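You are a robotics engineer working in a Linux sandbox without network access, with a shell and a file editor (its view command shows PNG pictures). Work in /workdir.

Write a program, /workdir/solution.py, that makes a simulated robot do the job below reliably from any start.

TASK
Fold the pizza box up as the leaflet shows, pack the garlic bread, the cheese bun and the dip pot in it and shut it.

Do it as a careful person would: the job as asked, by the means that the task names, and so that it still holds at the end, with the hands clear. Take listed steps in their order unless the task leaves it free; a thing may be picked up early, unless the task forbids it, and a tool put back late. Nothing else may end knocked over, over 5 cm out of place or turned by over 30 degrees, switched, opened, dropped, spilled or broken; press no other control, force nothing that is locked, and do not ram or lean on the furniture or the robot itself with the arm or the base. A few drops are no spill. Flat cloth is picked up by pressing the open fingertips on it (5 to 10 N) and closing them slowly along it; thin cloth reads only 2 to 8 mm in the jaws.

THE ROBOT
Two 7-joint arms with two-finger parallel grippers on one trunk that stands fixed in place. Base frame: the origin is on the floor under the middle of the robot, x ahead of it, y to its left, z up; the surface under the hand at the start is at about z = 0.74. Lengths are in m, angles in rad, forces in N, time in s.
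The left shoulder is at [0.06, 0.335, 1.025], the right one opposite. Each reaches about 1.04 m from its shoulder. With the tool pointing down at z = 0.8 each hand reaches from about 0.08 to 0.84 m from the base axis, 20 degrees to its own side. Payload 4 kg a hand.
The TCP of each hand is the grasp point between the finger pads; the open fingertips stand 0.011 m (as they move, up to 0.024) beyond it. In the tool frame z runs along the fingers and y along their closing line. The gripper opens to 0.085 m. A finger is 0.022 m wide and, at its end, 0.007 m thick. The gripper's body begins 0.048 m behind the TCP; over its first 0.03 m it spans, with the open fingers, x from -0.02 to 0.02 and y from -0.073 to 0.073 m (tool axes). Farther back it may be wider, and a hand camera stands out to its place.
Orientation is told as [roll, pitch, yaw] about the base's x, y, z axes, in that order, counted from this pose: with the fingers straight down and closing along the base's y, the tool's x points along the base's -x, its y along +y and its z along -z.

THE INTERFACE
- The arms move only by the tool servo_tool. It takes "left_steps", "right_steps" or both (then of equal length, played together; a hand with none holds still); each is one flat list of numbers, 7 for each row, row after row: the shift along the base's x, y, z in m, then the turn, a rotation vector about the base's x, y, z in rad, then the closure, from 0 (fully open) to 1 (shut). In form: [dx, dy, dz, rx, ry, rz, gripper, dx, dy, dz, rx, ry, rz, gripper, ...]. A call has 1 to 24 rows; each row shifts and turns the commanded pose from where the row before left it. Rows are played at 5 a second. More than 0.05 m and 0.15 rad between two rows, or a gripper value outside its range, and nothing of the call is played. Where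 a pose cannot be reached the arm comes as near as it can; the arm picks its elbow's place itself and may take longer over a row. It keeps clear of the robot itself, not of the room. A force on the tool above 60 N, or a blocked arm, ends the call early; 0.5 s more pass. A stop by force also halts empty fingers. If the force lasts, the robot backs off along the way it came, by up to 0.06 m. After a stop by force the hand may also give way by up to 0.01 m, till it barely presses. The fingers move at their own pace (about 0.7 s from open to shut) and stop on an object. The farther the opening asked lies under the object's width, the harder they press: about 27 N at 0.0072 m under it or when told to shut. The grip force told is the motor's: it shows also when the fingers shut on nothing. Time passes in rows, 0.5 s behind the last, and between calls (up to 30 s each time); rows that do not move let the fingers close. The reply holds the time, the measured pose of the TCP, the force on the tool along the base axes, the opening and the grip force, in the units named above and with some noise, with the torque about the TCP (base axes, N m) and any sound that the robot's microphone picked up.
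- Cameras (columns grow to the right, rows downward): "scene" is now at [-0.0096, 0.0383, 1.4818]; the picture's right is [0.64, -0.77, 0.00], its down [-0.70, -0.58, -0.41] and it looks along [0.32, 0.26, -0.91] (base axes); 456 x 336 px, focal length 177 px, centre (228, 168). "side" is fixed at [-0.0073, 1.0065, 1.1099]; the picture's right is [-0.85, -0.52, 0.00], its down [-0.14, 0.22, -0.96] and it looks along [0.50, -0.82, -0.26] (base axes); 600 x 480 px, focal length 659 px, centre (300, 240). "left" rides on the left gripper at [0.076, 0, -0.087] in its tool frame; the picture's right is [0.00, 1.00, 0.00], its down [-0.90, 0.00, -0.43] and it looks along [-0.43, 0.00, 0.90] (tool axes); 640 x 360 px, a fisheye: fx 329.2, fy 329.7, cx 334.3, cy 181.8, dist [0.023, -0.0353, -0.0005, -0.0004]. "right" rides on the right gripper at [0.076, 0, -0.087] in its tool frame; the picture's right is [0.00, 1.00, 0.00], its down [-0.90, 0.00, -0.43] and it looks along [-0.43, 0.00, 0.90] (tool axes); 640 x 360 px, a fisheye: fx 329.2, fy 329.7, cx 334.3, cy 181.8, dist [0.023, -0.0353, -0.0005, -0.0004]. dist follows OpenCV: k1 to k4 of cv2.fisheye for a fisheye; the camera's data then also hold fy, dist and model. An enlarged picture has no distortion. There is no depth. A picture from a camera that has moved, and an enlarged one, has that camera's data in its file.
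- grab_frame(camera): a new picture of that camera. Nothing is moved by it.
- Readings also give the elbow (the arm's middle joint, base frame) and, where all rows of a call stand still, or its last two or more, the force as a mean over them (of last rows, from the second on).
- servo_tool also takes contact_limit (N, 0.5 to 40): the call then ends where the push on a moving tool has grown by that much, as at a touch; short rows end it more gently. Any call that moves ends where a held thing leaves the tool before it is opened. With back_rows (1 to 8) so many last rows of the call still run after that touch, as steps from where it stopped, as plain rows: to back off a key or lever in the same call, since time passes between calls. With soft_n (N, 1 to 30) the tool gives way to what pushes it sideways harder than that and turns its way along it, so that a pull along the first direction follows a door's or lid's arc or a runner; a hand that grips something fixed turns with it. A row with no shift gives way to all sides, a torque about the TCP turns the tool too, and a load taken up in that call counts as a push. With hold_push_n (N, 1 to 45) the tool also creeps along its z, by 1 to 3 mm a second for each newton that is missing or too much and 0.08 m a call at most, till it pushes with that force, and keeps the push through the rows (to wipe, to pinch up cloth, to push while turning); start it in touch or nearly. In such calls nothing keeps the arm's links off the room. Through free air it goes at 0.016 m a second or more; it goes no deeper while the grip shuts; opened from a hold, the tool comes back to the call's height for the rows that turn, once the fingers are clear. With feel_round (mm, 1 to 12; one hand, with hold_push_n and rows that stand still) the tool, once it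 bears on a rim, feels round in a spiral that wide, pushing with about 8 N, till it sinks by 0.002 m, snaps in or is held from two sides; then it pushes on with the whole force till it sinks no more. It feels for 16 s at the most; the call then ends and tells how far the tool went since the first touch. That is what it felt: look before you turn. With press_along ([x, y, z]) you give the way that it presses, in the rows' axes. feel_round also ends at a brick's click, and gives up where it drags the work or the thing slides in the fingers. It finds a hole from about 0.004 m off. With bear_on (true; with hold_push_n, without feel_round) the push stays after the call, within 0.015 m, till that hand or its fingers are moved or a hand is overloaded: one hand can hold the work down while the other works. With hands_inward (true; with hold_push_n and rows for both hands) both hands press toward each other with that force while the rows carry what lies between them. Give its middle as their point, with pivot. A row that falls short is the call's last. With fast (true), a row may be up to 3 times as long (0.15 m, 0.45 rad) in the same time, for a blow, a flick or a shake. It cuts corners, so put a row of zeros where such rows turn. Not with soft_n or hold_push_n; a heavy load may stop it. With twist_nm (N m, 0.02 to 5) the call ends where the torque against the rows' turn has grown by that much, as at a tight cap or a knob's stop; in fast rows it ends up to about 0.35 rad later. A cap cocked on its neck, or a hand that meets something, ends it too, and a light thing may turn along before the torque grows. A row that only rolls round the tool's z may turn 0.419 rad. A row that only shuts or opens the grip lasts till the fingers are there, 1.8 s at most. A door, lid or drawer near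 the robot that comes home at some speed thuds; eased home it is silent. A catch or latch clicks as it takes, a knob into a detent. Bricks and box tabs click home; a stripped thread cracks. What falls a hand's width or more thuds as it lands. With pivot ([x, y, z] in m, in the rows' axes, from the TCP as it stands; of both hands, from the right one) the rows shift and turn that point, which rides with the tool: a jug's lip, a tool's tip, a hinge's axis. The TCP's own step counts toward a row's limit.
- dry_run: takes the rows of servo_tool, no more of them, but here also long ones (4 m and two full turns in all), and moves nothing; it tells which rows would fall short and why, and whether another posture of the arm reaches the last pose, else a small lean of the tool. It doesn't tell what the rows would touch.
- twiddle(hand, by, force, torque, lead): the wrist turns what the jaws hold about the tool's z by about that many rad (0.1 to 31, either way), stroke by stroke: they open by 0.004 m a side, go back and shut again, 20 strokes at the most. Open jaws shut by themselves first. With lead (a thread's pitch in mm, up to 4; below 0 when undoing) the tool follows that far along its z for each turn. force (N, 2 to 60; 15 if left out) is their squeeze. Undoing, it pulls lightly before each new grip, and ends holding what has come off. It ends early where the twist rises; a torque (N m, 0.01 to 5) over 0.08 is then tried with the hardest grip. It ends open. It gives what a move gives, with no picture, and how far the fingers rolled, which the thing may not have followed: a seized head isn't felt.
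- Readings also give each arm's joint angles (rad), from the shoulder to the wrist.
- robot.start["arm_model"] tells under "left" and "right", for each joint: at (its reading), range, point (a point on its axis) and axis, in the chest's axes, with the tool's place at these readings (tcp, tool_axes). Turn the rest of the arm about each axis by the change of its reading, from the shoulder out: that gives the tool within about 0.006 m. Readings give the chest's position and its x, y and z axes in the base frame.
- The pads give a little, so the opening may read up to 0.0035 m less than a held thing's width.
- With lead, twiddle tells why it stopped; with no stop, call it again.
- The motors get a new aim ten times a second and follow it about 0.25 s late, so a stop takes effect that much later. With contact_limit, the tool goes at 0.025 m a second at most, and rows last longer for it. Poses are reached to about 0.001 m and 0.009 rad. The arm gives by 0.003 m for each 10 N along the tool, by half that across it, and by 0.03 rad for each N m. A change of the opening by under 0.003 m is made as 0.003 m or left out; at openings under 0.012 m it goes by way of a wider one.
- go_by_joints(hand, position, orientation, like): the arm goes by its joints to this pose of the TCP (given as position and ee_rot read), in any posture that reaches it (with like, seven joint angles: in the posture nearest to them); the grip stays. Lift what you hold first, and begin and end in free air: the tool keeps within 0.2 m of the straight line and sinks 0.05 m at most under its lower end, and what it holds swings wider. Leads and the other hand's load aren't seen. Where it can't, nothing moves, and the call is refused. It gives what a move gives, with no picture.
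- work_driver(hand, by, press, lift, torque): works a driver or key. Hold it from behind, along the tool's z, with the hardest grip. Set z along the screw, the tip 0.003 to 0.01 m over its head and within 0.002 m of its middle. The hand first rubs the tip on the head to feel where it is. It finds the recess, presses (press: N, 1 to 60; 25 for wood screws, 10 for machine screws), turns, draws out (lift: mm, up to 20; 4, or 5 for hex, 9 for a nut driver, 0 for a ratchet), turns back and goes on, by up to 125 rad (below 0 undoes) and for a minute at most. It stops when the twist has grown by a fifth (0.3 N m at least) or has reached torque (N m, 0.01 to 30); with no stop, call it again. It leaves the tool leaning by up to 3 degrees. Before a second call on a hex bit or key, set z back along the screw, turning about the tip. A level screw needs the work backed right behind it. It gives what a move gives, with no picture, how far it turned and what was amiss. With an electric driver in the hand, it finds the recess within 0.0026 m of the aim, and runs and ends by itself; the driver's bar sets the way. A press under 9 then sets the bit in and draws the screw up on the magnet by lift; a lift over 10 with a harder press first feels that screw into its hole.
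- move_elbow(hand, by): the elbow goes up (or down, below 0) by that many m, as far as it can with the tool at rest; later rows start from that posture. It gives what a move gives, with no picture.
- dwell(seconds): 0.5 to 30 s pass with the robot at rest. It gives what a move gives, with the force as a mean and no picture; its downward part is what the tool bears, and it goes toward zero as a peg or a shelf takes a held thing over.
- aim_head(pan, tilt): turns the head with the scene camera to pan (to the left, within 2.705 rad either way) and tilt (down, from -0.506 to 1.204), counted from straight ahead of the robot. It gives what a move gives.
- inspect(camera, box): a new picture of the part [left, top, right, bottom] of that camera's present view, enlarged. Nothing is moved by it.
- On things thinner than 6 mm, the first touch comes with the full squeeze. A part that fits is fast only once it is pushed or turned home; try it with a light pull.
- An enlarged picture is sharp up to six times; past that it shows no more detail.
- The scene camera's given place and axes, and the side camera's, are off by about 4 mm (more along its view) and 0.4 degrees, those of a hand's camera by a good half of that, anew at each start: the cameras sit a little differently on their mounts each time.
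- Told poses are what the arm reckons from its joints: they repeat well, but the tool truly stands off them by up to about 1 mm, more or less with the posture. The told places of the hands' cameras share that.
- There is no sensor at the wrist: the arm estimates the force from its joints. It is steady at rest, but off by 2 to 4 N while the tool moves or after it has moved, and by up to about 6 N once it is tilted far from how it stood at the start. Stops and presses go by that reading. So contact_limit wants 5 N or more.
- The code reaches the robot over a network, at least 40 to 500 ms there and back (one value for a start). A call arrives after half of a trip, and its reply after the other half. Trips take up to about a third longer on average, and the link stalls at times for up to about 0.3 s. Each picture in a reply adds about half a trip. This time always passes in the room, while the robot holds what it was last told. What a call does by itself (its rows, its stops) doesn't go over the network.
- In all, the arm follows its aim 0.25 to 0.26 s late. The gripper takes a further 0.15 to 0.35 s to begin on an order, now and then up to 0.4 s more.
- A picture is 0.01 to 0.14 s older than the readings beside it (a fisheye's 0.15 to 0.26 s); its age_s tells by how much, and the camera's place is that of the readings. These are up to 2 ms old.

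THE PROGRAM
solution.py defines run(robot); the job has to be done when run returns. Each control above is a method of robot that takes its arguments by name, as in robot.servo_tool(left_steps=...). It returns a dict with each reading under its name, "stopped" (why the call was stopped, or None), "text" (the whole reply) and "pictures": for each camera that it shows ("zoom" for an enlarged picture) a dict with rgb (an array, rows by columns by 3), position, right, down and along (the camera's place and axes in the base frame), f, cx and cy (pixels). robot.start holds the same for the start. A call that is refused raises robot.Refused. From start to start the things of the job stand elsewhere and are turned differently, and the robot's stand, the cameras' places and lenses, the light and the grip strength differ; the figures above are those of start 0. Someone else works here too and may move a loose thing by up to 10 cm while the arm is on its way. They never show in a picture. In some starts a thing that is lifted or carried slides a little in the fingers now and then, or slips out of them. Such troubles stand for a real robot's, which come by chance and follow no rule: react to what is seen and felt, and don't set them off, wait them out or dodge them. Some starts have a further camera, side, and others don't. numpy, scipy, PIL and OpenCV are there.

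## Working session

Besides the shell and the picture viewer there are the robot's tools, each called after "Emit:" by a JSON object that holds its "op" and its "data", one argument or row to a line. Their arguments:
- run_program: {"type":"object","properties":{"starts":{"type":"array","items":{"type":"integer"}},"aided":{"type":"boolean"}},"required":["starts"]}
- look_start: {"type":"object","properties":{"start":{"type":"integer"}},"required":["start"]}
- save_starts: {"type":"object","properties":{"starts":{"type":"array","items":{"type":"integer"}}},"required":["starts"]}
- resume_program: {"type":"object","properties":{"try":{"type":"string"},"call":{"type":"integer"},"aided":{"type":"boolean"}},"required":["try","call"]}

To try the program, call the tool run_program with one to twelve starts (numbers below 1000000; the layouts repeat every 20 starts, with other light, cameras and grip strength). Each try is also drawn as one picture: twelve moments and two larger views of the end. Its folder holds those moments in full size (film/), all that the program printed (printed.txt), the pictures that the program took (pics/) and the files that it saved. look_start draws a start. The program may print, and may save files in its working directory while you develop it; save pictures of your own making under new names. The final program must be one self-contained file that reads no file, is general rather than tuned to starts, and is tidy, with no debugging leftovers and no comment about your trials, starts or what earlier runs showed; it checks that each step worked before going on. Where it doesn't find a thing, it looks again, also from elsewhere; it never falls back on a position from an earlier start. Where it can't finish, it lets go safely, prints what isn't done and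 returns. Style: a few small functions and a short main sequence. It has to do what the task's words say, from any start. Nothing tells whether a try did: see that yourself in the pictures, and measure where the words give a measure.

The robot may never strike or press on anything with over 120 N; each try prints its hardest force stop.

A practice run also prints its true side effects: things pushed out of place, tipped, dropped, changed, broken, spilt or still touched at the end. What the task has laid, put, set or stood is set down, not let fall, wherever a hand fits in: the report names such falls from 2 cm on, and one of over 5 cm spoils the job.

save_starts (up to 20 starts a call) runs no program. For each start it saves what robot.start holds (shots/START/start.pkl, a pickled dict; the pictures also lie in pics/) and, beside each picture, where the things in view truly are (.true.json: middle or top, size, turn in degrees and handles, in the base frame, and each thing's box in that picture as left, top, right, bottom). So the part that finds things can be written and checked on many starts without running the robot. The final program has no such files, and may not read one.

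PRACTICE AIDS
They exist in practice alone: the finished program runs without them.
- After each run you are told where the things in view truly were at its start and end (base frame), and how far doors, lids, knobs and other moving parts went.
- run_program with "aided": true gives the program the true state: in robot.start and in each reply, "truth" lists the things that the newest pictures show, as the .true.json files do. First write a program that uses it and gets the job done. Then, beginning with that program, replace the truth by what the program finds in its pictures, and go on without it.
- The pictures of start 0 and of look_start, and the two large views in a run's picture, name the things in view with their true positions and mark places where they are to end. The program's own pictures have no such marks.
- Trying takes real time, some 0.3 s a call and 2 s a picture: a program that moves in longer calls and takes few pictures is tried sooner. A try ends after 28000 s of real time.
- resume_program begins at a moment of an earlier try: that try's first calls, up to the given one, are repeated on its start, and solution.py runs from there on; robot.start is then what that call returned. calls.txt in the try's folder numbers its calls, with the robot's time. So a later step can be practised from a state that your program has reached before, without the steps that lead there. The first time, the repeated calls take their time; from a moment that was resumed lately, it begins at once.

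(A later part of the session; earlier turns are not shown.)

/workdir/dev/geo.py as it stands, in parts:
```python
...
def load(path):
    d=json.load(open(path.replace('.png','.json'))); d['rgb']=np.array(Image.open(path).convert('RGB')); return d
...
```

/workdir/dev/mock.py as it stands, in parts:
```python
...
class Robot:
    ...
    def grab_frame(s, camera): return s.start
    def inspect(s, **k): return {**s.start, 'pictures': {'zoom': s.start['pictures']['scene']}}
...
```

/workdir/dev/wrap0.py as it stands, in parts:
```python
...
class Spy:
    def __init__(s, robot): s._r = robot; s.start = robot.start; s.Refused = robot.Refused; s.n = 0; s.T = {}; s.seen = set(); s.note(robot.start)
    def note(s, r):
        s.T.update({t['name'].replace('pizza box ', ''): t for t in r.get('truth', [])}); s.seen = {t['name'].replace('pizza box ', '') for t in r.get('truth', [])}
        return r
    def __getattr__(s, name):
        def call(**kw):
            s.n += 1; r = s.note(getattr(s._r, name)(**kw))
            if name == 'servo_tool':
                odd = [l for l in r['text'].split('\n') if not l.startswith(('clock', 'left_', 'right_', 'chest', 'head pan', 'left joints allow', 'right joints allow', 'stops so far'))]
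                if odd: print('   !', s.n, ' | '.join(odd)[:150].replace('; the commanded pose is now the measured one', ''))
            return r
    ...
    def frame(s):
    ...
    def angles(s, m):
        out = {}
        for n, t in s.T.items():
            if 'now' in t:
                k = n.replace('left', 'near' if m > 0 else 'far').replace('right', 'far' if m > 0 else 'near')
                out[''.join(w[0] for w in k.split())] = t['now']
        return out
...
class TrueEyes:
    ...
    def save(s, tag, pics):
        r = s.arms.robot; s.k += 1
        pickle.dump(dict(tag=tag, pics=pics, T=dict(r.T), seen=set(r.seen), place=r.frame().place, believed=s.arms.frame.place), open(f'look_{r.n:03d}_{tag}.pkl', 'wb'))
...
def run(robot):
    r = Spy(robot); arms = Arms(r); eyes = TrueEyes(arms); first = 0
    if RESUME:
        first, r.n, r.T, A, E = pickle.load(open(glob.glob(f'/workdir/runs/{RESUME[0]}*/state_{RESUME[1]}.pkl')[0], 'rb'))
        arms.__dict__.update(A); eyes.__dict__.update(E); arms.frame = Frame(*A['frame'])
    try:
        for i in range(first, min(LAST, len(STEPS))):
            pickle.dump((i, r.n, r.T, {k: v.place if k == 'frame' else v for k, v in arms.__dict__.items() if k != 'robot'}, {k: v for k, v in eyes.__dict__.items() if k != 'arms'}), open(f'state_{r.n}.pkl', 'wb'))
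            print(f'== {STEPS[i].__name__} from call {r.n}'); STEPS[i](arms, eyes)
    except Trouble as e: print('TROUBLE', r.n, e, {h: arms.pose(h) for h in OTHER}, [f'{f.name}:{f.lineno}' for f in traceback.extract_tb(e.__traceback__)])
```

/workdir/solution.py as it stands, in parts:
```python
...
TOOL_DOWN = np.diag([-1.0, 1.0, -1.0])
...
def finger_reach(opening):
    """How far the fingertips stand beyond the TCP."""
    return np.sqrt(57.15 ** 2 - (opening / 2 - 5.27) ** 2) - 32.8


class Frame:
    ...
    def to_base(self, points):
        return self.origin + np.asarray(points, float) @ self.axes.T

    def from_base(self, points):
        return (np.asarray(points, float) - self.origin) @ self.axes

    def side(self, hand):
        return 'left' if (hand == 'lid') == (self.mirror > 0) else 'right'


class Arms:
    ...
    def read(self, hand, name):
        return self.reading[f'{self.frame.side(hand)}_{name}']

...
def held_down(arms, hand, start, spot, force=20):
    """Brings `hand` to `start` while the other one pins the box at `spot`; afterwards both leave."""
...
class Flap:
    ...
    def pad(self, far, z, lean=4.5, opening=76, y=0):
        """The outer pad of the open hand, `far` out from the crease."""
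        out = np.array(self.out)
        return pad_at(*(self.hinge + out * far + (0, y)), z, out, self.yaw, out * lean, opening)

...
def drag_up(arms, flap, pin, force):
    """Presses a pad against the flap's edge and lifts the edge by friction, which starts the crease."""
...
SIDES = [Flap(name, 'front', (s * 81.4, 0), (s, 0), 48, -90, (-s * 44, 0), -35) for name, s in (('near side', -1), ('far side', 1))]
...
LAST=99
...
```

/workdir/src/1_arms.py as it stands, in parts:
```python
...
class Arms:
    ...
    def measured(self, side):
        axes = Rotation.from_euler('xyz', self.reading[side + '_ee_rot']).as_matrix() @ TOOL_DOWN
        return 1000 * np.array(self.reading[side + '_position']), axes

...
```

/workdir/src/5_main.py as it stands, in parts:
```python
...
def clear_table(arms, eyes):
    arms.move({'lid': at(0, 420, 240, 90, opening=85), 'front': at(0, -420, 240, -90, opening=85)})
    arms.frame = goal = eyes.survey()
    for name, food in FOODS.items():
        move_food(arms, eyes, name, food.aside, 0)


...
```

Emit:
{"op": "run_program", "data": {
  "starts": [8,0],
  "aided": true
}}

```text
start 8: the program ran to its end; ended at 429 s after 233 calls; force stops 1, the hardest at 65 N; side effects: none; picture: runs/055_start8/film.png
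truly, at the start (base frame, m): pizza box middle [0.463, 0.09, 0.741], turned -174.0 degrees; garlic bread middle [0.236, 0.094, 0.751], turned -81.0 degrees; pizza box inside top [0.463, 0.089, 0.743], turned -174.0 degrees; cheese bun middle [0.253, -0.045, 0.753], turned 25.0 degrees; dip pot middle [0.229, -0.185, 0.753], turned 29.0 degrees; pizza box left front ear middle [0.555, 0.214, 0.741], turned to -0.0 degrees (shut 90.0, open 0.0); pizza box front wall middle [0.451, 0.2, 0.741], turned to -0.0 degrees (shut 90.0, open 0.0); pizza box wall top middle [0.448, 0.228, 0.741], turned to -0.0 degrees (shut 90.0, open 0.0); pizza box inner wall middle [0.445, 0.254, 0.741], turned to 0.0 degrees (shut 90.0, open 0.0); pizza box left side middle [0.568, 0.102, 0.741], turned to 0.0 degrees (shut 90.0, open 0.0); pizza box lid flap middle [0.498, -0.225, 0.741], turned to 0.0 degrees (shut 90.0, open 0.0); pizza box right front ear middle [0.346, 0.19, 0.741], turned to -0.0 degrees (shut 90.0, open 0.0); pizza box lid middle [0.487, -0.125, 0.741], turned to 0.0 degrees (shut 90.0, open 0.0); pizza box right side middle [0.358, 0.079, 0.741], turned to 0.0 degrees (shut 90.0, open 0.0); pizza box left lid wing middle [0.582, -0.117, 0.741], turned to 0.0 degrees (shut 90.0, open 0.0); pizza box right lid wing middle [0.392, -0.138, 0.741], turned to 0.0 degrees (shut 90.0, open 0.0)
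truly, at the end (base frame, m): pizza box middle [0.418, 0.096, 0.742], turned 179.0 degrees; garlic bread middle [0.514, 0.398, 0.751], turned -180.0 degrees; pizza box inside top [0.418, 0.094, 0.743], turned 179.0 degrees; cheese bun middle [0.406, 0.4, 0.753], turned 25.0 degrees; dip pot middle [0.333, 0.399, 0.753], turned 29.0 degrees; pizza box wall top middle [0.42, 0.179, 0.789], turned to 94.8 degrees (shut 90.0, open 0.0); pizza box inner wall middle [0.42, 0.175, 0.765], turned to 84.3 degrees (shut 90.0, open 0.0); pizza box front wall middle [0.42, 0.182, 0.766], turned to 89.4 degrees (shut 90.0, open 0.0); pizza box left back ear middle [0.511, -0.013, 0.766], turned to -29.8 degrees (shut 90.0, open 0.0); pizza box left front ear middle [0.473, 0.178, 0.766], turned to 89.6 degrees (shut 90.0, open 0.0); pizza box right front ear middle [0.368, 0.18, 0.766], turned to 89.6 degrees (shut 90.0, open 0.0); pizza box left side middle [0.5, 0.094, 0.766], turned to 89.9 degrees (shut 90.0, open 0.0); pizza box right side middle [0.337, 0.097, 0.766], turned to 89.9 degrees (shut 90.0, open 0.0); pizza box back wall middle [0.416, -0.015, 0.742], turned to -0.1 degrees (shut 90.0, open 0.0); pizza box left lid wing middle [0.509, -0.126, 0.742], turned to 0.1 degrees (shut 90.0, open 0.0); pizza box lid middle [0.413, -0.121, 0.741], turned to 0.1 degrees (shut 90.0, open 0.0)
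truly, parts that move: pizza box left front ear turns from 90 (shut) to 0 (open) degrees: -0 at the start, -64.6 to 160.3 on the way, 89.6 at the end; pizza box front wall turns from 90 (shut) to 0 (open) degrees: -0 at the start, -0 to 90.7 on the way, 89.4 at the end; pizza box wall top turns from 90 (shut) to 0 (open) degrees: -0 at the start, -0 to 97.4 on the way, 94.8 at the end; pizza box inner wall turns from 90 (shut) to 0 (open) degrees: 0 at the start, 0 to 108.6 on the way, 84.3 at the end; pizza box left side turns from 90 (shut) to 0 (open) degrees: 0 at the start, 0 to 156.7 on the way, 89.9 at the end; pizza box lid flap turns from 90 (shut) to 0 (open) degrees: 0 at the start, 0 to 0 on the way, 0 at the end; pizza box right front ear turns from 90 (shut) to 0 (open) degrees: -0 at the start, -56.1 to 152 on the way, 89.6 at the end; pizza box lid turns from 90 (shut) to 0 (open) degrees: 0 at the start, 0 to 0.1 on the way, 0.1 at the end
== clear_table from call 0
   ! 10 stopped in row 3 (left hand): the held thing left the tool
   ! 11 stopped in row 1 (left hand): the held thing left the tool
== place_box from call 56
#59 98s flat box[ 52.8 -10.4] 6.4d 
#67 110s flat box[ 7.2 -2.4] 1.1d 
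#78 125s calibrated box[0. 0.] 0.0d 
== fold_sides from call 78
#93 154s lift box[ 0.  -0.6] -0.6d ns=60
#105 179s over box[ 2.  -0.7] -0.6d nbe=-27 nfe=-27 ns=89
#120 210s lift box[-0.7 -1. ] 0.4d fs=55
#132 234s over box[ 0.  -0.1] -0.0d fbe=-30 ffe=-30 fs=89
== front_ears from call 132
#144 259s ear box[ 0.  -0.9] 0.0d ffe=93 fs=82
#156 284s ear box[ 0. -1.] 0.0d nfe=88 ns=84
#168 307s square box[ 6.1 -2.5] -3.3d ns=89
#180 329s square box[-3.1 -1.1] 1.5d fs=89
== front_wall from call 180
#197 367s front box[-0.5 -1.8] 0.1d fw=50 iw=8 wt=7
== front_roll from call 197
   ! 207 stopped in row 3 (left hand): the held thing left the tool
#223 412s rolled box[-2.3 -0.9] 0.0d ffe=90 fw=90 iw=101 nfe=90 wt=78
   ! 225 heard: click, click
#231 423s locked box[-0.  -0.3] 0.0d iw=88 wt=92
== back_ears from call 231
   ! 233 stopped in row 6 (left hand): the force on the tool passed its limit at 65 N (the readings are from after the stop); the commanded pose is now the mea
TROUBLE 233 an arm was stopped (stopped in row 6 (left hand): the force on the tool passed its limit at 65 N (the readings are from after the stop); the commanded pose is now the measured one) {'front': array([  1.4, -54. ,  18.3, -89.6,  -0.4, -23.5,   0. ]), 'lid': array([124.7,  88.5,  12.4,  90.1,  -0. ,  -0. ,   0. ])} ['run:689', 'back_ears:585', 'swing_ear:298', '__enter__:141', 'held_down:205', 'move:147', 'play:162']

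start 0: the program ran to its end; ended at 889 s after 458 calls; force stops 0; side effects: none; picture: runs/055_start0/film.png
truly, at the start (base frame, m): pizza box middle [0.465, 0.181, 0.741], turned -19.0 degrees; garlic bread middle [0.289, 0.276, 0.751], turned -94.0 degrees; pizza box inside top [0.466, 0.183, 0.743], turned -19.0 degrees; cheese bun middle [0.244, 0.143, 0.753], turned -46.0 degrees; dip pot middle [0.306, -0.038, 0.753], turned 166.0 degrees; pizza box lid flap middle [0.569, 0.481, 0.741], turned to 0.0 degrees (shut 90.0, open 0.0); pizza box left lid wing middle [0.447, 0.42, 0.741], turned to 0.0 degrees (shut 90.0, open 0.0); pizza box lid middle [0.536, 0.386, 0.741], turned to 0.0 degrees (shut 90.0, open 0.0); pizza box right lid wing middle [0.627, 0.357, 0.741], turned to 0.0 degrees (shut 90.0, open 0.0); pizza box inner wall middle [0.411, 0.025, 0.741], turned to 0.0 degrees (shut 90.0, open 0.0); pizza box wall top middle [0.42, 0.051, 0.741], turned to -0.0 degrees (shut 90.0, open 0.0); pizza box front wall middle [0.429, 0.076, 0.741], turned to -0.0 degrees (shut 90.0, open 0.0); pizza box left front ear middle [0.329, 0.109, 0.741], turned to -0.0 degrees (shut 90.0, open 0.0); pizza box back wall middle [0.501, 0.286, 0.741], turned to -0.0 degrees (shut 90.0, open 0.0); pizza box left back ear middle [0.402, 0.32, 0.741], turned to 0.0 degrees (shut 90.0, open 0.0); pizza box right front ear middle [0.528, 0.04, 0.741], turned to -0.0 degrees (shut 90.0, open 0.0)
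truly, at the end (base frame, m): pizza box middle [0.386, -0.188, 0.741], turned -6.0 degrees; garlic bread middle [0.391, -0.134, 0.754], turned -7.0 degrees; pizza box inside top [0.387, -0.187, 0.743], turned -6.0 degrees; cheese bun middle [0.349, -0.194, 0.756], turned -43.0 degrees; dip pot middle [0.423, -0.199, 0.756], turned 167.0 degrees; pizza box inner wall middle [0.37, -0.353, 0.742], turned to 0.0 degrees (shut 90.0, open 0.0); pizza box wall top middle [0.372, -0.326, 0.742], turned to -0.0 degrees (shut 90.0, open 0.0); pizza box right front ear middle [0.433, -0.279, 0.769], turned to 86.0 degrees (shut 90.0, open 0.0); pizza box front wall middle [0.375, -0.299, 0.742], turned to 0.0 degrees (shut 90.0, open 0.0); pizza box left front ear middle [0.27, -0.289, 0.742], turned to -0.0 degrees (shut 90.0, open 0.0); pizza box right side middle [0.47, -0.197, 0.766], turned to 83.6 degrees (shut 90.0, open 0.0); pizza box left side middle [0.281, -0.178, 0.742], turned to 0.5 degrees (shut 90.0, open 0.0); pizza box lid flap middle [0.411, 0.051, 0.901], turned to 59.7 degrees (shut 90.0, open 0.0); pizza box right back ear middle [0.452, -0.112, 0.768], turned to 91.2 degrees (shut 90.0, open 0.0); pizza box back wall middle [0.397, -0.084, 0.758], turned to 41.6 degrees (shut 90.0, open 0.0); pizza box left back ear middle [0.293, -0.068, 0.742], turned to 0.9 degrees (shut 90.0, open 0.0)
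truly, parts that move: pizza box lid flap turns from 90 (shut) to 0 (open) degrees: 0 at the start, 0 to 119.8 on the way, 59.7 at the end; pizza box left lid wing turns from 90 (shut) to 0 (open) degrees: 0 at the start, 0 to 164.5 on the way, 96.3 at the end; pizza box lid turns from 90 (shut) to 0 (open) degrees: 0 at the start, -0.6 to 12.4 on the way, 3.7 at the end; pizza box right lid wing turns from 90 (shut) to 0 (open) degrees: 0 at the start, 0 to 169.1 on the way, 98.9 at the end; pizza box inner wall turns from 90 (shut) to 0 (open) degrees: 0 at the start, 0 to 12.3 on the way, 0 at the end; pizza box wall top turns from 90 (shut) to 0 (open) degrees: -0 at the start, -0.1 to 12.8 on the way, -0 at the end; pizza box front wall turns from 90 (shut) to 0 (open) degrees: -0 at the start, -0 to 6.8 on the way, 0 at the end; pizza box left front ear turns from 90 (shut) to 0 (open) degrees: -0 at the start, -0 to -0 on the way, -0 at the end
== clear_table from call 0
== place_box from call 58
#61 107s flat box[ 55.1 261. ] -19.1d 
#70 128s flat box[12.  26.5] -3.3d 
#78 139s flat box[2.1 3.8] -0.8d 
#89 155s calibrated box[0. 0.] 0.0d 
== fold_sides from call 89
#104 186s lift box[-0.3 -0.6] -0.1d 
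#116 211s over box[-0.3 -0.7] -0.1d 
#131 243s lift box[-0.7 -1.3] -0.4d fs=60
#143 268s over box[-1.4 -1. ] -0.7d fbe=-35 ffe=-34 fs=91 nbe=1
== front_ears from call 143
#155 295s ear box[-0.  -0.6] -0.0d ffe=87 fs=85
#167 321s ear box[-0.2 -0.4] -0.0d 
#179 343s square box[-0.  -0.7] -0.2d 
#191 365s square box[-5.8 -2.3] -2.8d fs=91
== front_wall from call 191
#208 403s front box[-0.1 -2. ] -0.2d 
== front_roll from call 208
#229 440s rolled box[-0.2 -1.2] 0.1d 
#237 451s locked box[0. 0.] 0.0d 
== back_ears from call 237
#249 477s ear box[-0.6 -0. ] -0.1d fbe=91 fs=84
#261 504s ear box[0. 0.] 0.0d 
== wings from call 261
#276 537s lift box[-2.1  0.9] -0.6d nlw=59
#288 562s over box[ 0.1 -1.1] -1.5d nlw=96
#303 593s lift box[1.  0.8] 0.8d flw=53
#315 619s over box[1.7 0.6] 0.7d flw=99
#330 650s flap box[-0.7 -0.3] -0.1d lf=60
== back_wall from call 330
#347 702s back box[-0.1  0.2] -0.0d bw=41
== pack from call 347
   ! 357 stopped in row 2 (right hand): the held thing left the tool
   ! 370 stopped in row 3 (right hand): the held thing left the tool
   ! 382 stopped in row 3 (right hand): the held thing left the tool
   ! 387 stopped in row 3 (right hand): the held thing left the tool
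#401 782s bread box[0. 0.] 0.0d 
#419 808s bun box[0. 0.] 0.0d 
#440 839s dip box[0. 0.] 0.0d 
== shut from call 440
#458 888s shut box[  -5.  -103.7] 0.2d bw=42 l=4
```

```bash
cd /workdir && ls runs | tail -5 && ls runs/055_start0 | head -80
```

```text
053_start8
054_start0
054_start8
055_start0
055_start8
calls.txt
film
film.png
look_004_survey.pkl
look_005_foods.pkl
look_007_under_bun.pkl
look_022_foods.pkl
look_024_under_dip.pkl
look_041_foods.pkl
look_043_under_bread.pkl
look_061_flat.pkl
look_070_flat.pkl
look_078_flat.pkl
look_084_calib.pkl
look_089_calibrated.pkl
look_104_lift.pkl
look_116_over.pkl
look_131_lift.pkl
look_143_over.pkl
look_155_ear.pkl
look_167_ear.pkl
look_179_square.pkl
look_191_square.pkl
look_208_front.pkl
look_229_rolled.pkl
look_237_locked.pkl
look_249_ear.pkl
look_261_ear.pkl
look_276_lift.pkl
look_288_over.pkl
look_303_lift.pkl
look_315_over.pkl
look_330_flap.pkl
look_347_back.pkl
look_348_foods.pkl
look_350_under_bread.pkl
look_361_foods.pkl
look_363_under_bread.pkl
look_374_foods.pkl
look_376_under_bread.pkl
look_401_bread.pkl
look_402_foods.pkl
look_404_under_bun.pkl
look_419_bun.pkl
look_420_foods.pkl
look_422_under_dip.pkl
look_440_dip.pkl
look_458_shut.pkl
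pics
printed.txt
solution.py
state_0.pkl
state_143.pkl
state_191.pkl
state_208.pkl
state_237.pkl
state_261.pkl
state_330.pkl
state_347.pkl
state_440.pkl
state_58.pkl
state_89.pkl
```

View /workdir/runs/055_start8/film.png

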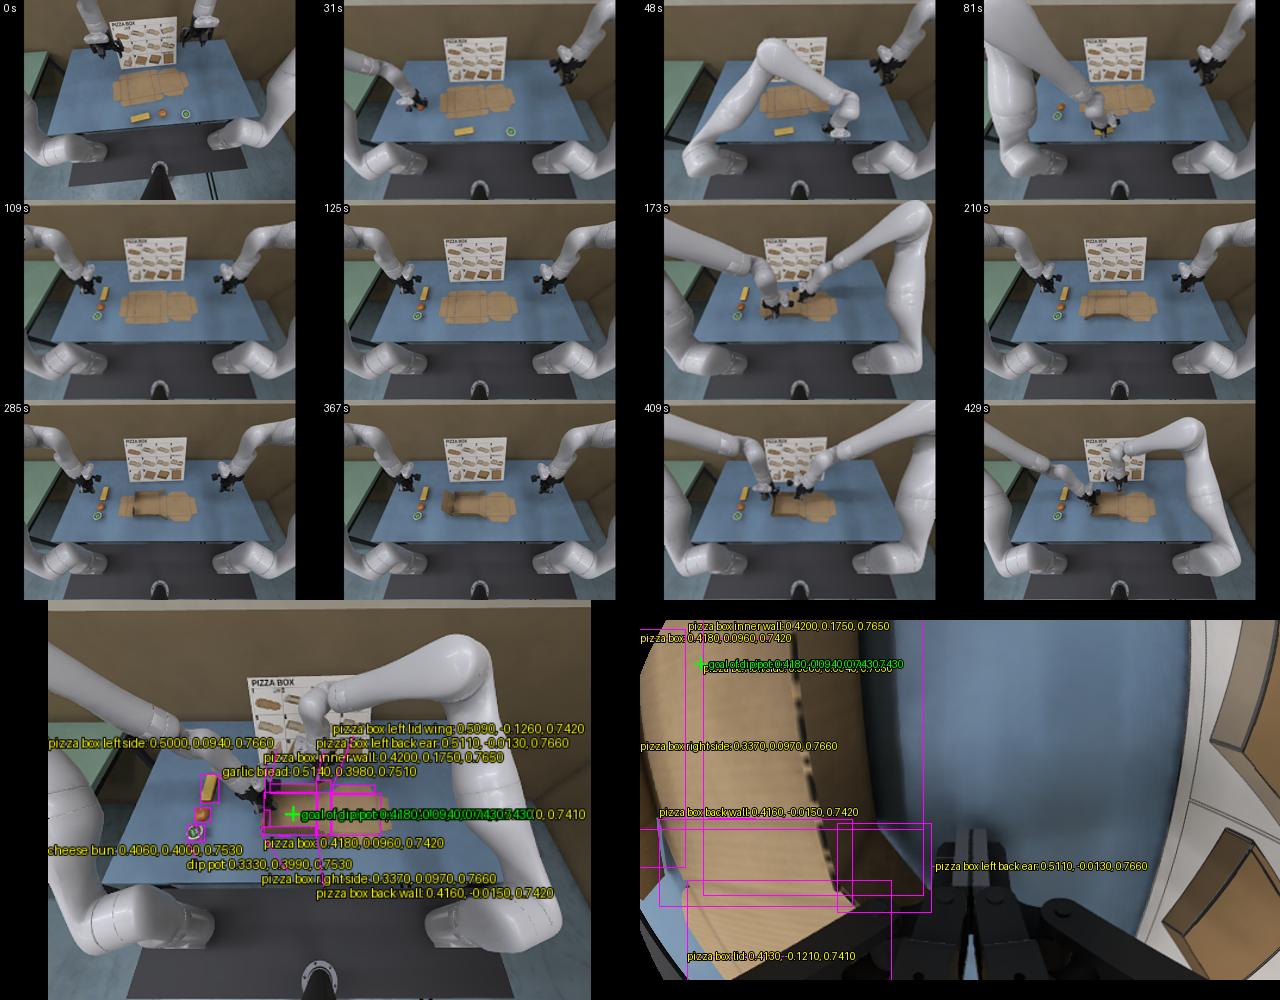

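```bash
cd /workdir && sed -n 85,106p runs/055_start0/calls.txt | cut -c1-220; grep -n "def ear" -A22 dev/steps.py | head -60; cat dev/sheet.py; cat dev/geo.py
```

```text
85 152.0 s servo_tool
86 155.1 s servo_tool
87 155.2 s grab_frame
88 155.5 s inspect
89 155.7 s inspect
90 159.7 s servo_tool
91 161.9 s servo_tool
92 163.6 s servo_tool
93 167.5 s servo_tool
94 169.9 s servo_tool
95 172.5 s servo_tool
96 174.8 s servo_tool
97 177.2 s servo_tool
98 179.0 s servo_tool
99 180.3 s servo_tool
100 181.9 s servo_tool
101 186.0 s servo_tool
102 186.2 s grab_frame
103 186.4 s inspect
104 186.6 s inspect
105 190.2 s servo_tool
106 192.0 s servo_tool
41:def ear(b, role, s, e, final, hold, yaw, tilt=0):
42-    H = np.array([s*81.4, e*83.3]); other = OTHER[role]
43-    def p(a, z=14, r=40):
44-        c, sn = cs(a); t = np.array([-s*sn, e*c]); n = np.array([s*c, e*sn])
45-        return at(*(H+[s*tilt, 0]+t*r+n*(1.5+8*abs(n[0])+11*abs(n[1]))), z, yaw)
46-    h = lambda z: hold_at(other, *hold, max(z, 7))+b.give([0, 0, -20*(z < 7)])
47-    go = lambda a, c, **k: b.move(**{role: a, other: c}, **k)
48-    go([p(-62, 90), p(-62)], [h(90), h(14)])
49-    go(p(-55), h(-3), step=5)
50-    go([p(a) for a in list(range(-45, final, 15))+[final]], h(-3), step=12); b.call('dwell', seconds=4); b.show('ear')
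51-    go([p(a) for a in range(final-20, 60, -20)]+[p(65, 90)], h(-3), step=15); b.move(**{other: h(90)}); b.show('done', [])
52-def over(b, role, hinge, out, yaw, L, final, hold, shift=(0, 0), r=None, start=45, F=10, half=7, dwell=5, lean=0):
53-    """closed fingers bend a raised flap over"""
54-    r = r or L*0.75; out = np.array(out, float); other = OTHER[role]
55-    def p(a, F=0):
56-        c, n = cs(a); d = (L if a < 90 else r)*c+1.5*n+half
57-        return at(*(np.array(hinge)+shift+out*d), 1.5+r*n-1.5*c, yaw, out*lean)+b.give([*(-out*F*n), F*c])
58-    h = lambda z: hold_at(other, *hold, max(z, 7))+b.give([0, 0, -20*(z < 7)])
59-    go = lambda a, c, **k: b.move(**{role: a, other: c}, **k)
60-    go([raised(p(start), 90), p(start)], [h(90), h(14)])
61-    go(p(start), h(-3), step=5)
62-    go([p(a, 3) for a in range(start+15, final, 15)]+[p(final, F)], h(-3), step=8); b.call('dwell', seconds=dwell); b.show('over')
63-    go([p(a) for a in range(final-15, 60, -15)]+[raised(p(60), 90)], h(-3), step=15); b.move(**{other: h(90)}); b.show('done', [])
import sys,glob,os
from PIL import Image, ImageDraw
d=sorted(glob.glob('/workdir/runs/*'))[-1]
args=sys.argv[1:]
if args and args[0].startswith('@'): d=glob.glob('/workdir/runs/'+args[0][1:]+'*')[0]; args=args[1:]
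fs=[os.path.join(d,a+'.png') for a in args] or [f for f in sorted(glob.glob(d+'/*.png'),key=lambda f:os.path.basename(f)) if not f.endswith('film.png')]
n=len(fs); cols=min(n,3 if n!=4 else 2); w=600 if cols==3 else 760; h=int(w*0.76)
W=Image.new('RGB',(w*cols,h*((n+cols-1)//cols)))
for i,f in enumerate(fs):
    im=Image.open(f).convert('RGB'); k=min(w/im.width,h/im.height); im=im.resize((int(im.width*k),int(im.height*k)),Image.LANCZOS).point(lambda v:int(255*(v/255)**0.8))
    ImageDraw.Draw(im).text((4,4),os.path.basename(f),fill=(255,255,0)); W.paste(im,((i%cols)*w,(i//cols)*h))
W.save('/workdir/dev/t.png'); print(d,W.size)
import numpy as np, cv2, json
from PIL import Image
def load(path):
    d=json.load(open(path.replace('.png','.json'))); d['rgb']=np.array(Image.open(path).convert('RGB')); return d
def project(pic,P):
    P=np.asarray(P,float)-np.asarray(pic['position'])
    x=P@np.asarray(pic['right']); y=P@np.asarray(pic['down']); z=P@np.asarray(pic['along'])
    if pic.get('dist') is not None:
        r=np.hypot(x,y); th=np.arctan2(r,z); k=pic['dist']
        td=th*(1+k[0]*th**2+k[1]*th**4+k[2]*th**6+k[3]*th**8); s=td/np.maximum(r,1e-9)
        return np.stack([pic['f']*x*s+pic['cx'],pic.get('fy',pic['f'])*y*s+pic['cy']],-1)
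    return np.stack([pic['f']*x/z+pic['cx'],pic.get('fy',pic['f'])*y/z+pic['cy']],-1)
def ortho(pic,c,yaw,ext,res,z=0.743):
    # image x = box y (long axis), image y = box x
    xs=np.arange(ext[0],ext[1],res); ys=np.arange(ext[2],ext[3],res)
    Y,X=np.meshgrid(ys,xs)
    ca,sa=np.cos(yaw),np.sin(yaw)
    P=np.stack([c[0]+ca*X-sa*Y,c[1]+sa*X+ca*Y,np.full_like(X,z)],-1)
    uv=project(pic,P).astype(np.float32)-0.5
    return cv2.remap(pic['rgb'],uv[...,0],uv[...,1],cv2.INTER_CUBIC)
```

```bash
cd /workdir && python3 - <<'E'
s=open('dev/wrap0.py').read()
s=s.replace("""            s.n += 1; r = s.note(getattr(s._r, name)(**kw))
""","""            if name == 'servo_tool' and s.trace and len(list(kw.values())[0]) > 7*s.every:
                for i in range(0, len(list(kw.values())[0]), 7*s.every):
                    r = call(**{k: v[i:i+7*s.every] for k, v in kw.items()})
                    if r['stopped']: r['text'] = re.sub(r'in row (\\d+)', lambda m: f'in row {int(m[1])+i//7}', r['text']); break
                return r
            s.n += 1; r = s.note(getattr(s._r, name)(**kw))
            if name == 'servo_tool' and s.trace: s.trace(r)
""")
s=s.replace("s.n = 0; s.T = {};","s.n = 0; s.trace = None; s.every = 1; s.T = {};")
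s=s.replace("""    try:
        for i in range(first""","""    try:
        if 'experiment' in globals(): return experiment(arms, eyes)
        for i in range(first""")
s+='''
def tracer(arms, hands, keys):
    def show(r):
        f = arms.frame; out = []
        for h in hands:
            sd = f.side(h); ax = Rotation.from_euler('xyz', r[sd+'_ee_rot']).as_matrix() @ TOOL_DOWN; w = 1000*r[sd+'_opening']
            tip = f.from_base(1000*np.array(r[sd+'_position'])+ax[:, 2]*finger_reach(w))
            out.append(f"{h[0]} {tip} l{np.degrees(-(f.axes.T@ax[:,2])[:2])} F{f.axes.T@r[sd+'_contact_force']} w{w:.1f}")
        A = arms.robot.angles(f.mirror); print('  t', arms.robot.n, *out, *[f'{k}={A.get(k,0):.1f}' for k in keys], f.from_base(arms.robot.frame().origin)[:2])
    arms.robot.trace = show
def snap(arms, name, camera='scene', P=None, half=90):
    from PIL import Image
    r = arms.robot; pic = r.grab_frame(camera=camera)['pictures'][camera]
    if P is not None:
        P = arms.frame.to_base(P)/1000-pic['position']; z = P @ pic['along']; u = pic['f']*(P @ pic['right'])/z+pic['cx']; v = pic['f']*(P @ pic['down'])/z+pic['cy']
        a = pic['f']*half/1000/z; b = a*0.75
        pic = r.inspect(camera=camera, box=[int(round(k)) for k in (u-a, v-b, u+a, v+b)])['pictures']['zoom']
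    Image.fromarray(pic['rgb']).save(name+'.png')
'''
open('dev/wrap0.py','w').write(s)
E
cat > dev/mk.sh <<'E'
#!/bin/bash
# [EXP=file] mk.sh WRAP [LAST] [TRY CALL]
cd /workdir; (cat src/[1-5]_*.py dev/$1 ${EXP:+dev/$EXP}; echo "LAST=${2:-99}"; if [ -n "$3" ]; then echo "RESUME=('$3',$4)"; else echo "RESUME=()"; fi) > solution.py; python3 -m py_compile solution.py
E
cat > dev/x1.py <<'E'
def experiment(arms, eyes):
    flap = SIDES[0]
    print(arms.read('front','joint angles'), arms.read('lid','joint angles'))
    with held_down(arms, 'front', flap.pad(flap.length + 6, -1), flap.pin, 32) as pin:
        print(arms.read('front','joint angles'), arms.read('lid','joint angles'))
        tracer(arms, ['front'], ['ns'])
        drag_up(arms, flap, pin, 20)
        arms.robot.trace = None
E
EXP=x1.py dev/mk.sh wrap0.py 99 055_start0 89
```

```text
(no output)
```

Emit:
{"op": "resume_program", "data": {
  "try": "055_start0",
  "call": 89,
  "aided": true
}}

```text
start 0: the program ran to its end; ended at 196 s after 35 calls; force stops 0; side effects: none; picture: runs/056_start0/film.png
truly, at the start (base frame, m): pizza box middle [0.465, 0.181, 0.741], turned -19.0 degrees; garlic bread middle [0.289, 0.276, 0.751], turned -94.0 degrees; pizza box inside top [0.466, 0.183, 0.743], turned -19.0 degrees; cheese bun middle [0.244, 0.143, 0.753], turned -46.0 degrees; dip pot middle [0.306, -0.038, 0.753], turned 166.0 degrees; pizza box lid flap middle [0.569, 0.481, 0.741], turned to 0.0 degrees (shut 90.0, open 0.0); pizza box left lid wing middle [0.447, 0.42, 0.741], turned to 0.0 degrees (shut 90.0, open 0.0); pizza box lid middle [0.536, 0.386, 0.741], turned to 0.0 degrees (shut 90.0, open 0.0); pizza box right lid wing middle [0.627, 0.357, 0.741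], turned to 0.0 degrees (shut 90.0, open 0.0); pizza box inner wall middle [0.411, 0.025, 0.741], turned to 0.0 degrees (shut 90.0, open 0.0); pizza box wall top middle [0.42, 0.051, 0.741], turned to -0.0 degrees (shut 90.0, open 0.0); pizza box front wall middle [0.429, 0.076, 0.741], turned to -0.0 degrees (shut 90.0, open 0.0); pizza box left front ear middle [0.329, 0.109, 0.741], turned to -0.0 degrees (shut 90.0, open 0.0); pizza box back wall middle [0.501, 0.286, 0.741], turned to -0.0 degrees (shut 90.0, open 0.0); pizza box left back ear middle [0.402, 0.32, 0.741], turned to 0.0 degrees (shut 90.0, open 0.0); pizza box right front ear middle [0.528, 0.04, 0.741], turned to -0.0 degrees (shut 90.0, open 0.0)
truly, at the end (base frame, m): pizza box middle [0.411, -0.077, 0.742], turned -1.0 degrees; garlic bread middle [0.506, -0.401, 0.751], turned 0.0 degrees; pizza box inside top [0.411, -0.075, 0.743], turned -1.0 degrees; cheese bun middle [0.404, -0.401, 0.753], turned -47.0 degrees; dip pot middle [0.332, -0.401, 0.753], turned 167.0 degrees; pizza box lid flap middle [0.415, 0.24, 0.742], turned to 0.0 degrees (shut 90.0, open 0.0); pizza box inner wall middle [0.409, -0.242, 0.742], turned to -0.0 degrees (shut 90.0, open 0.0); pizza box wall top middle [0.41, -0.215, 0.742], turned to 0.0 degrees (shut 90.0, open 0.0); pizza box front wall middle [0.41, -0.188, 0.742], turned to 0.0 degrees (shut 90.0, open 0.0); pizza box left front ear middle [0.304, -0.188, 0.742], turned to 0.0 degrees (shut 90.0, open 0.0); pizza box right front ear middle [0.516, -0.191, 0.742], turned to 0.0 degrees (shut 90.0, open 0.0); pizza box lid middle [0.414, 0.139, 0.741], turned to 0.0 degrees (shut 90.0, open 0.0); pizza box right lid wing middle [0.51, 0.141,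 0.742], turned to 0.1 degrees (shut 90.0, open 0.0); pizza box left lid wing middle [0.318, 0.144, 0.742], turned to 0.1 degrees (shut 90.0, open 0.0); pizza box left side middle [0.306, -0.076, 0.742], turned to 0.0 degrees (shut 90.0, open 0.0); pizza box right side middle [0.517, -0.078, 0.742], turned to 0.0 degrees (shut 90.0, open 0.0)
truly, parts that move: pizza box lid flap turns from 90 (shut) to 0 (open) degrees: 0 at the start, 0 to 0 on the way, 0 at the end; pizza box left lid wing turns from 90 (shut) to 0 (open) degrees: 0 at the start, 0 to 0.1 on the way, 0.1 at the end; pizza box lid turns from 90 (shut) to 0 (open) degrees: 0 at the start, 0 to 0 on the way, 0 at the end; pizza box right lid wing turns from 90 (shut) to 0 (open) degrees: 0 at the start, 0 to 0.1 on the way, 0.1 at the end; pizza box inner wall turns from 90 (shut) to 0 (open) degrees: 0 at the start, 0 to 0 on the way, -0 at the end; pizza box wall top turns from 90 (shut) to 0 (open) degrees: -0 at the start, -0 to -0 on the way, 0 at the end; pizza box front wall turns from 90 (shut) to 0 (open) degrees: -0 at the start, -0 to -0 on the way, 0 at the end; pizza box left front ear turns from 90 (shut) to 0 (open) degrees: -0 at the start, -0 to -0 on the way, 0 at the end
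5, 0.314, 1.215]
  t 92 f [-98.4  -0.3   4.6] l[-4.3  0. ] F[-0.2 -0.   1.1] w76.4 ns=0.0 [ 0.2 -0.1]
  t 93 f [-95.3  -0.    4.6] l[-4.3  0. ] F[ 1.3  0.2 -0.7] w76.4 ns=0.0 [ 0.1 -0.3]
  t 94 f [-92.    0.3   5.9] l[-4.3  0. ] F[-0.4 -0.1  0. ] w76.4 ns=0.0 [ 0.1 -0.3]
  t 95 f [-87.8  -0.5   7.4] l[-4.3  0. ] F[ 0.1 -0.4  0.7] w76.4 ns=0.0 [ 0.1 -0.3]
  t 96 f [-83.6   0.    9.2] l[-4.3  0. ] F[-1.1 -0.4 -0.3] w76.4 ns=0.0 [ 0.1 -0.3]
  t 97 f [-82.7  -0.2  13.5] l[-4.4  0. ] F[-1.   0.2 -0.3] w76.4 ns=0.0 [ 0.1 -0.3]
  t 98 f [-82.3   0.3  16.8] l[-4.3 -0.1] F[-0.3  0.3  0. ] w76.4 ns=0.0 [-0.3 -0.3]
  t 99 f [-81.9  -0.2  19.8] l[-4.3  0. ] F[-0.3  0.6 -0.7] w76.4 ns=0.0 [-0.3 -0.3]
  t 100 f [-81.1  -0.3  22.3] l[-4.3  0. ] F[-0.3  1.1 -0.4] w76.4 ns=0.0 [-0.3 -0.5]
  t 101 f [-80.9  -0.   25. ] l[-4.3  0. ] F[ 0.   0.  -0.3] w76.4 ns=0.0 [-0.3 -0.5]
  t 102 f [-80.3   0.4  28.4] l[-4.3  0. ] F[ 0.9 -1.7 -1.2] w76.4 ns=0.0 [-0.3 -0.5]
  t 103 f [-79.1  -0.6  31.2] l[-4.3  0. ] F[ 1.5 -0.7 -2.6] w76.4 ns=0.0 [-0.3 -0.5]
  t 104 f [-77.6  -0.6  33. ] l[-4.3  0. ] F[-0.2 -1.2 -1.8] w76.4 ns=0.0 [-0.3 -0.5]
  t 105 f [-76.6  -0.3  35.4] l[-4.3  0. ] F[ 0.1 -0.9 -2.7] w76.4 ns=0.0 [-0.4 -0.5]
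  t 106 f [-74.3   0.6  38.1] l[-4.3  0. ] F[ 1.2 -1.1 -1.4] w76.4 ns=0.0 [-0.4 -0.7]
  t 107 f [-74.6   0.5  37.9] l[-4.3  0. ] F[ 1.2 -1.1 -1.5] w76.4 ns=0.0 [-0.4 -0.7]
  t 108 f [-74.6   0.4  37.9] l[-4.3  0. ] F[ 1.2 -1.1 -1.5] w76.4 ns=0.0 [-0.4 -0.7]
  t 109 f [-74.6   0.5  37.9] l[-4.3  0. ] F[ 1.2 -1.1 -1.4] w76.4 ns=0.0 [-0.4 -0.7]
  t 110 f [-74.6   0.4  37.9] l[-4.3  0. ] F[ 1.1 -1.1 -1.5] w76.4 ns=0.0 [-0.4 -1.1]
  t 111 f [-74.6   0.5  37.9] l[-4.3  0. ] F[ 1.2 -1.1 -1.4] w76.4 ns=0.0 [-0.7 -1.1]
  t 112 f [-74.6   0.4  37.9] l[-4.3  0. ] F[ 1.2 -1.2 -1.5] w76.4 ns=0.0 [-0.7 -1.1]
  t 113 f [-79.6  -0.2  34.3] l[-4.3  0. ] F[1.6 1.7 0.2] w76.4 ns=0.0 [-0.8 -1.1]
  t 114 f [-83.8   0.3  31.4] l[-4.3  0. ] F[ 2.4 -0.2 -0.1] w76.4 ns=0.0 [-0.8 -1.1]
  t 115 f [-87.9  -0.   27.1] l[-4.3  0. ] F[3.7 0.2 2.4] w76.4 ns=0.0 [-0.8 -1.1]
  t 116 f [-92.2   0.3  23.2] l[-4.3  0. ] F[ 1.7 -1.3  0.8] w76.4 ns=0.0 [-0.8 -1.1]
  t 117 f [-94.4  -0.   20.4] l[-4.3  0. ] F[ 2.  -0.4  1.5] w76.4 ns=0.0 [-0.8 -1.1]
  t 118 f [-97.9   0.1  18.3] l[-4.3  0. ] F[ 0.6 -2.   1.5] w76.4 ns=0.0 [-0.8 -1.1]
  t 119 f [-100.1   -0.7   12.5] l[-4.3  0. ] F[0.3 1.2 1.6] w76.4 ns=0.0 [-0.7 -1.1]
  t 120 f [-101.8    0.1    7.2] l[-4.3 -0. ] F[ 1.9 -0.2  0.6] w76.4 ns=0.0 [-0.6 -1.3]
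```

```bash
cd /workdir && head -5 runs/056_start0/printed.txt; python3 - <<'E'
import pickle,numpy as np
np.set_printoptions(precision=3,suppress=True,linewidth=200)
s=pickle.load(open('shots/0/start.pkl','rb'))
for side in ('left','right'):
    m=s['arm_model'][side]
    print(side, type(m), m if not isinstance(m,dict) else list(m.keys()))
print(s['arm_model']['right'])
E
```

```text
[-0.88, 0.407, -0.97, 1.983, 0.405, 0.958, 1.272] [-0.222, 0.265, -0.161, 1.99, 0.056, 0.892, 1.599]
[0.51, 0.686, -0.454, 2.197, 0.939, 0.424, -0.194] [0.34, 0.859, -0.394, 1.761, -0.215, 0.314, 1.215]
  t 92 f [-98.4  -0.3   4.6] l[-4.3  0. ] F[-0.2 -0.   1.1] w76.4 ns=0.0 [ 0.2 -0.1]
  t 93 f [-95.3  -0.    4.6] l[-4.3  0. ] F[ 1.3  0.2 -0.7] w76.4 ns=0.0 [ 0.1 -0.3]
  t 94 f [-92.    0.3   5.9] l[-4.3  0. ] F[-0.4 -0.1  0. ] w76.4 ns=0.0 [ 0.1 -0.3]
left <class 'dict'> ['at', 'range', 'point', 'axis', 'slides', 'tcp', 'tool_axes']
right <class 'dict'> ['at', 'range', 'point', 'axis', 'slides', 'tcp', 'tool_axes']
{'at': [0.67684, 0.31084, -0.10542, 1.49697, 0.03281, 1.3357, 2.35689], 'range': [[-3.05433, 3.05433], [-2.19911, 2.19911], [-3.05433, 3.05433], [0.03491, 2.53073], [-3.05433, 3.05433], [-2.04204, 2.04204], [-3.05433, 3.05433]], 'point': [[0.06, -0.33, -0.1284], [0.0634, -0.3342, 0.0], [0.1175, -0.2989, 0.2003], [0.1632, -0.254, 0.4008], [0.3021, -0.1062, 0.3524], [0.3749, -0.0333, 0.3278], [0.3747, -0.0331, 0.1603]], 'axis': [[0.0, 0.0, 1.0], [-0.6264, 0.7795, 0.0], [-0.2384, -0.1916, -0.9521], [-0.701, 0.7125, 0.0322], [-0.6879, -0.6873, 0.2331], [-0.7068, 0.7074, 0.0002], [0.0003, -0.0001, 1.0]], 'slides': [False, False, False, False, False, False, False], 'tcp': [0.3747, -0.0331, 0.0182], 'tool_axes': [[-1.0, -0.0001, 0.0003], [-0.0001, 1.0, 0.0001], [-0.0003, 0.0001, -1.0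]]}
```

```bash
cd /workdir && cat > dev/x1.py <<'E'
def experiment(arms, eyes):
    play = arms.play; last = {}
    def spy(*a):
        n = play(*a); out = []
        for sd in ('left', 'right'):
            e = arms.measured(sd)[0]-arms.aim[sd][0]
            if np.linalg.norm(e-last.get(sd, 0)) > 1.2: out.append(f"{sd} {e} at {arms.aim[sd][0].round()} q{np.array(arms.reading[sd+'_joint angles'])}"); last[sd] = e
        if out: print(arms.robot.n, len(a[0]), *out)
        return n
    arms.play = spy
    clear_table(arms, eyes)
E
EXP=x1.py dev/mk.sh wrap0.py 99
```

```text
(no output)
```

Emit:
{"op": "run_program", "data": {
  "starts": [0],
  "aided": true
}}

```text
start 0: the program ran to its end; ended at 137 s after 75 calls; force stops 0; side effects: none; picture: runs/057_start0/film.png
truly, at the start (base frame, m): pizza box middle [0.465, 0.181, 0.741], turned -19.0 degrees; garlic bread middle [0.289, 0.276, 0.751], turned -94.0 degrees; pizza box inside top [0.466, 0.183, 0.743], turned -19.0 degrees; cheese bun middle [0.244, 0.143, 0.753], turned -46.0 degrees; dip pot middle [0.306, -0.038, 0.753], turned 166.0 degrees; pizza box lid flap middle [0.569, 0.481, 0.741], turned to 0.0 degrees (shut 90.0, open 0.0); pizza box left lid wing middle [0.447, 0.42, 0.741], turned to 0.0 degrees (shut 90.0, open 0.0); pizza box lid middle [0.536, 0.386, 0.741], turned to 0.0 degrees (shut 90.0, open 0.0); pizza box right lid wing middle [0.627, 0.357, 0.741], turned to 0.0 degrees (shut 90.0, open 0.0); pizza box inner wall middle [0.411, 0.025, 0.741], turned to 0.0 degrees (shut 90.0, open 0.0); pizza box wall top middle [0.42, 0.051, 0.741], turned to -0.0 degrees (shut 90.0, open 0.0); pizza box front wall middle [0.429, 0.076, 0.741], turned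 to -0.0 degrees (shut 90.0, open 0.0); pizza box left front ear middle [0.329, 0.109, 0.741], turned to -0.0 degrees (shut 90.0, open 0.0); pizza box back wall middle [0.501, 0.286, 0.741], turned to -0.0 degrees (shut 90.0, open 0.0); pizza box left back ear middle [0.402, 0.32, 0.741], turned to 0.0 degrees (shut 90.0, open 0.0); pizza box right front ear middle [0.528, 0.04, 0.741], turned to -0.0 degrees (shut 90.0, open 0.0)
truly, at the end (base frame, m): pizza box middle [0.465, 0.181, 0.741], turned -19.0 degrees; garlic bread middle [0.51, -0.402, 0.751], turned 0.0 degrees; pizza box inside top [0.466, 0.183, 0.743], turned -19.0 degrees; cheese bun middle [0.404, -0.401, 0.753], turned -47.0 degrees; dip pot middle [0.331, -0.401, 0.753], turned 168.0 degrees; pizza box left lid wing middle [0.447, 0.42, 0.741], turned to 0.0 degrees (shut 90.0, open 0.0); pizza box lid middle [0.536, 0.386, 0.741], turned to 0.0 degrees (shut 90.0, open 0.0); pizza box left back ear middle [0.402, 0.32, 0.741], turned to 0.0 degrees (shut 90.0, open 0.0); pizza box lid flap middle [0.569, 0.481, 0.741], turned to 0.0 degrees (shut 90.0, open 0.0); pizza box back wall middle [0.501, 0.286, 0.741], turned to -0.0 degrees (shut 90.0, open 0.0); pizza box right lid wing middle [0.627, 0.357, 0.741], turned to 0.0 degrees (shut 90.0, open 0.0); pizza box left side middle [0.365, 0.216, 0.741], turned to 0.0 degrees (shut 90.0, open 0.0); pizza box right back ear middle [0.601, 0.251, 0.741], turned to 0.0 degrees (shut 90.0, open 0.0); pizza box right side middle [0.565, 0.147, 0.741], turned to 0.0 degrees (shut 90.0, open 0.0); pizza box left front ear middle [0.329, 0.109, 0.741], turned to -0.0 degrees (shut 90.0, open 0.0); pizza box front wall middle [0.429, 0.076, 0.741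], turned to -0.0 degrees (shut 90.0, open 0.0)
truly, parts that move: pizza box lid flap turns from 90 (shut) to 0 (open) degrees: 0 at the start, 0 to 0 on the way, 0 at the end; pizza box left lid wing turns from 90 (shut) to 0 (open) degrees: 0 at the start, 0 to 0 on the way, 0 at the end; pizza box lid turns from 90 (shut) to 0 (open) degrees: 0 at the start, 0 to 0 on the way, 0 at the end; pizza box right lid wing turns from 90 (shut) to 0 (open) degrees: 0 at the start, 0 to 0 on the way, 0 at the end; pizza box inner wall turns from 90 (shut) to 0 (open) degrees: 0 at the start, 0 to 0 on the way, 0 at the end; pizza box wall top turns from 90 (shut) to 0 (open) degrees: -0 at the start, -0 to -0 on the way, -0 at the end; pizza box front wall turns from 90 (shut) to 0 (open) degrees: -0 at the start, -0 to -0 on the way, -0 at the end; pizza box left front ear turns from 90 (shut) to 0 (open) degrees: -0 at the start, -0 to -0 on the way, -0 at the end
1 24 left [-0.5  1.3  0.3] at [475. 452. 987.] q[-0.3  0.3 -0.   1.6  0.   1.2  0.5] right [-0.7 -1.1  0.9] at [ 428. -306. 1006.] q[ 0.2  0.2  0.2  1.8 -0.   1.2  2. ]
8 1 right [ 0.3 -0.8  1.9] at [244. 143. 799.] q[ 1.1  0.8 -0.2  1.6  0.2  0.8  1.8]
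17 17 right [-1.4 -0.4  1.3] at [ 405. -400.  782.] q[-0.6  0.6 -0.5  2.1  0.6  0.5  2.8]
23 12 right [-0.9  0.2  2.5] at [ 410. -380.  924.] q[-0.5  0.3 -0.4  2.   0.1  0.9  1.6]
28 4 right [-2.6 -0.5  1.7] at [306. -38. 766.] q[ 0.5  0.7 -0.6  2.1  0.8  0.6  1.5]
29 3 right [-1.2 -0.4  2.1] at [306. -38. 771.] q[ 0.5  0.7 -0.6  2.1  0.7  0.6  1.6]
35 24 right [-2.5 -0.5  1.9] at [ 330. -371.  785.] q[-0.6  0.6 -0.6  2.4  0.9  0.4  2.4]
38 3 right [-2.6 -0.6  3.1] at [ 332. -400.  773.] q[-0.7  0.6 -0.6  2.4  1.   0.4  2.4]
41 1 right [-3.5 -0.4  2. ] at [ 332. -400.  859.] q[-1.   0.4 -1.   2.3  0.6  0.7  2.8]
   ! 50 stopped in row 3 (right hand): the held thing left the tool
51 4 left [ 0.  -0.2  0. ] at [449. 422. 990.] q[-0.5  0.3 -0.3  1.7  0.1  1.1  1.7] right [-0.1  0.1  0. ] at [291. 261. 783.] q[ 1.   1.1 -0.5  1.   0.5  1.1  0.1]
53 19 right [ 0.9 -1.3 -0.1] at [ 410. -380.  924.] q[-0.6  0.3 -0.6  2.   0.2  0.9  1.5]
68 24 right [ 2.3 -1.6  0.4] at [ 501. -372.  808.] q[-0.7  0.9 -1.   1.8  0.9  0.9  2.4]
```

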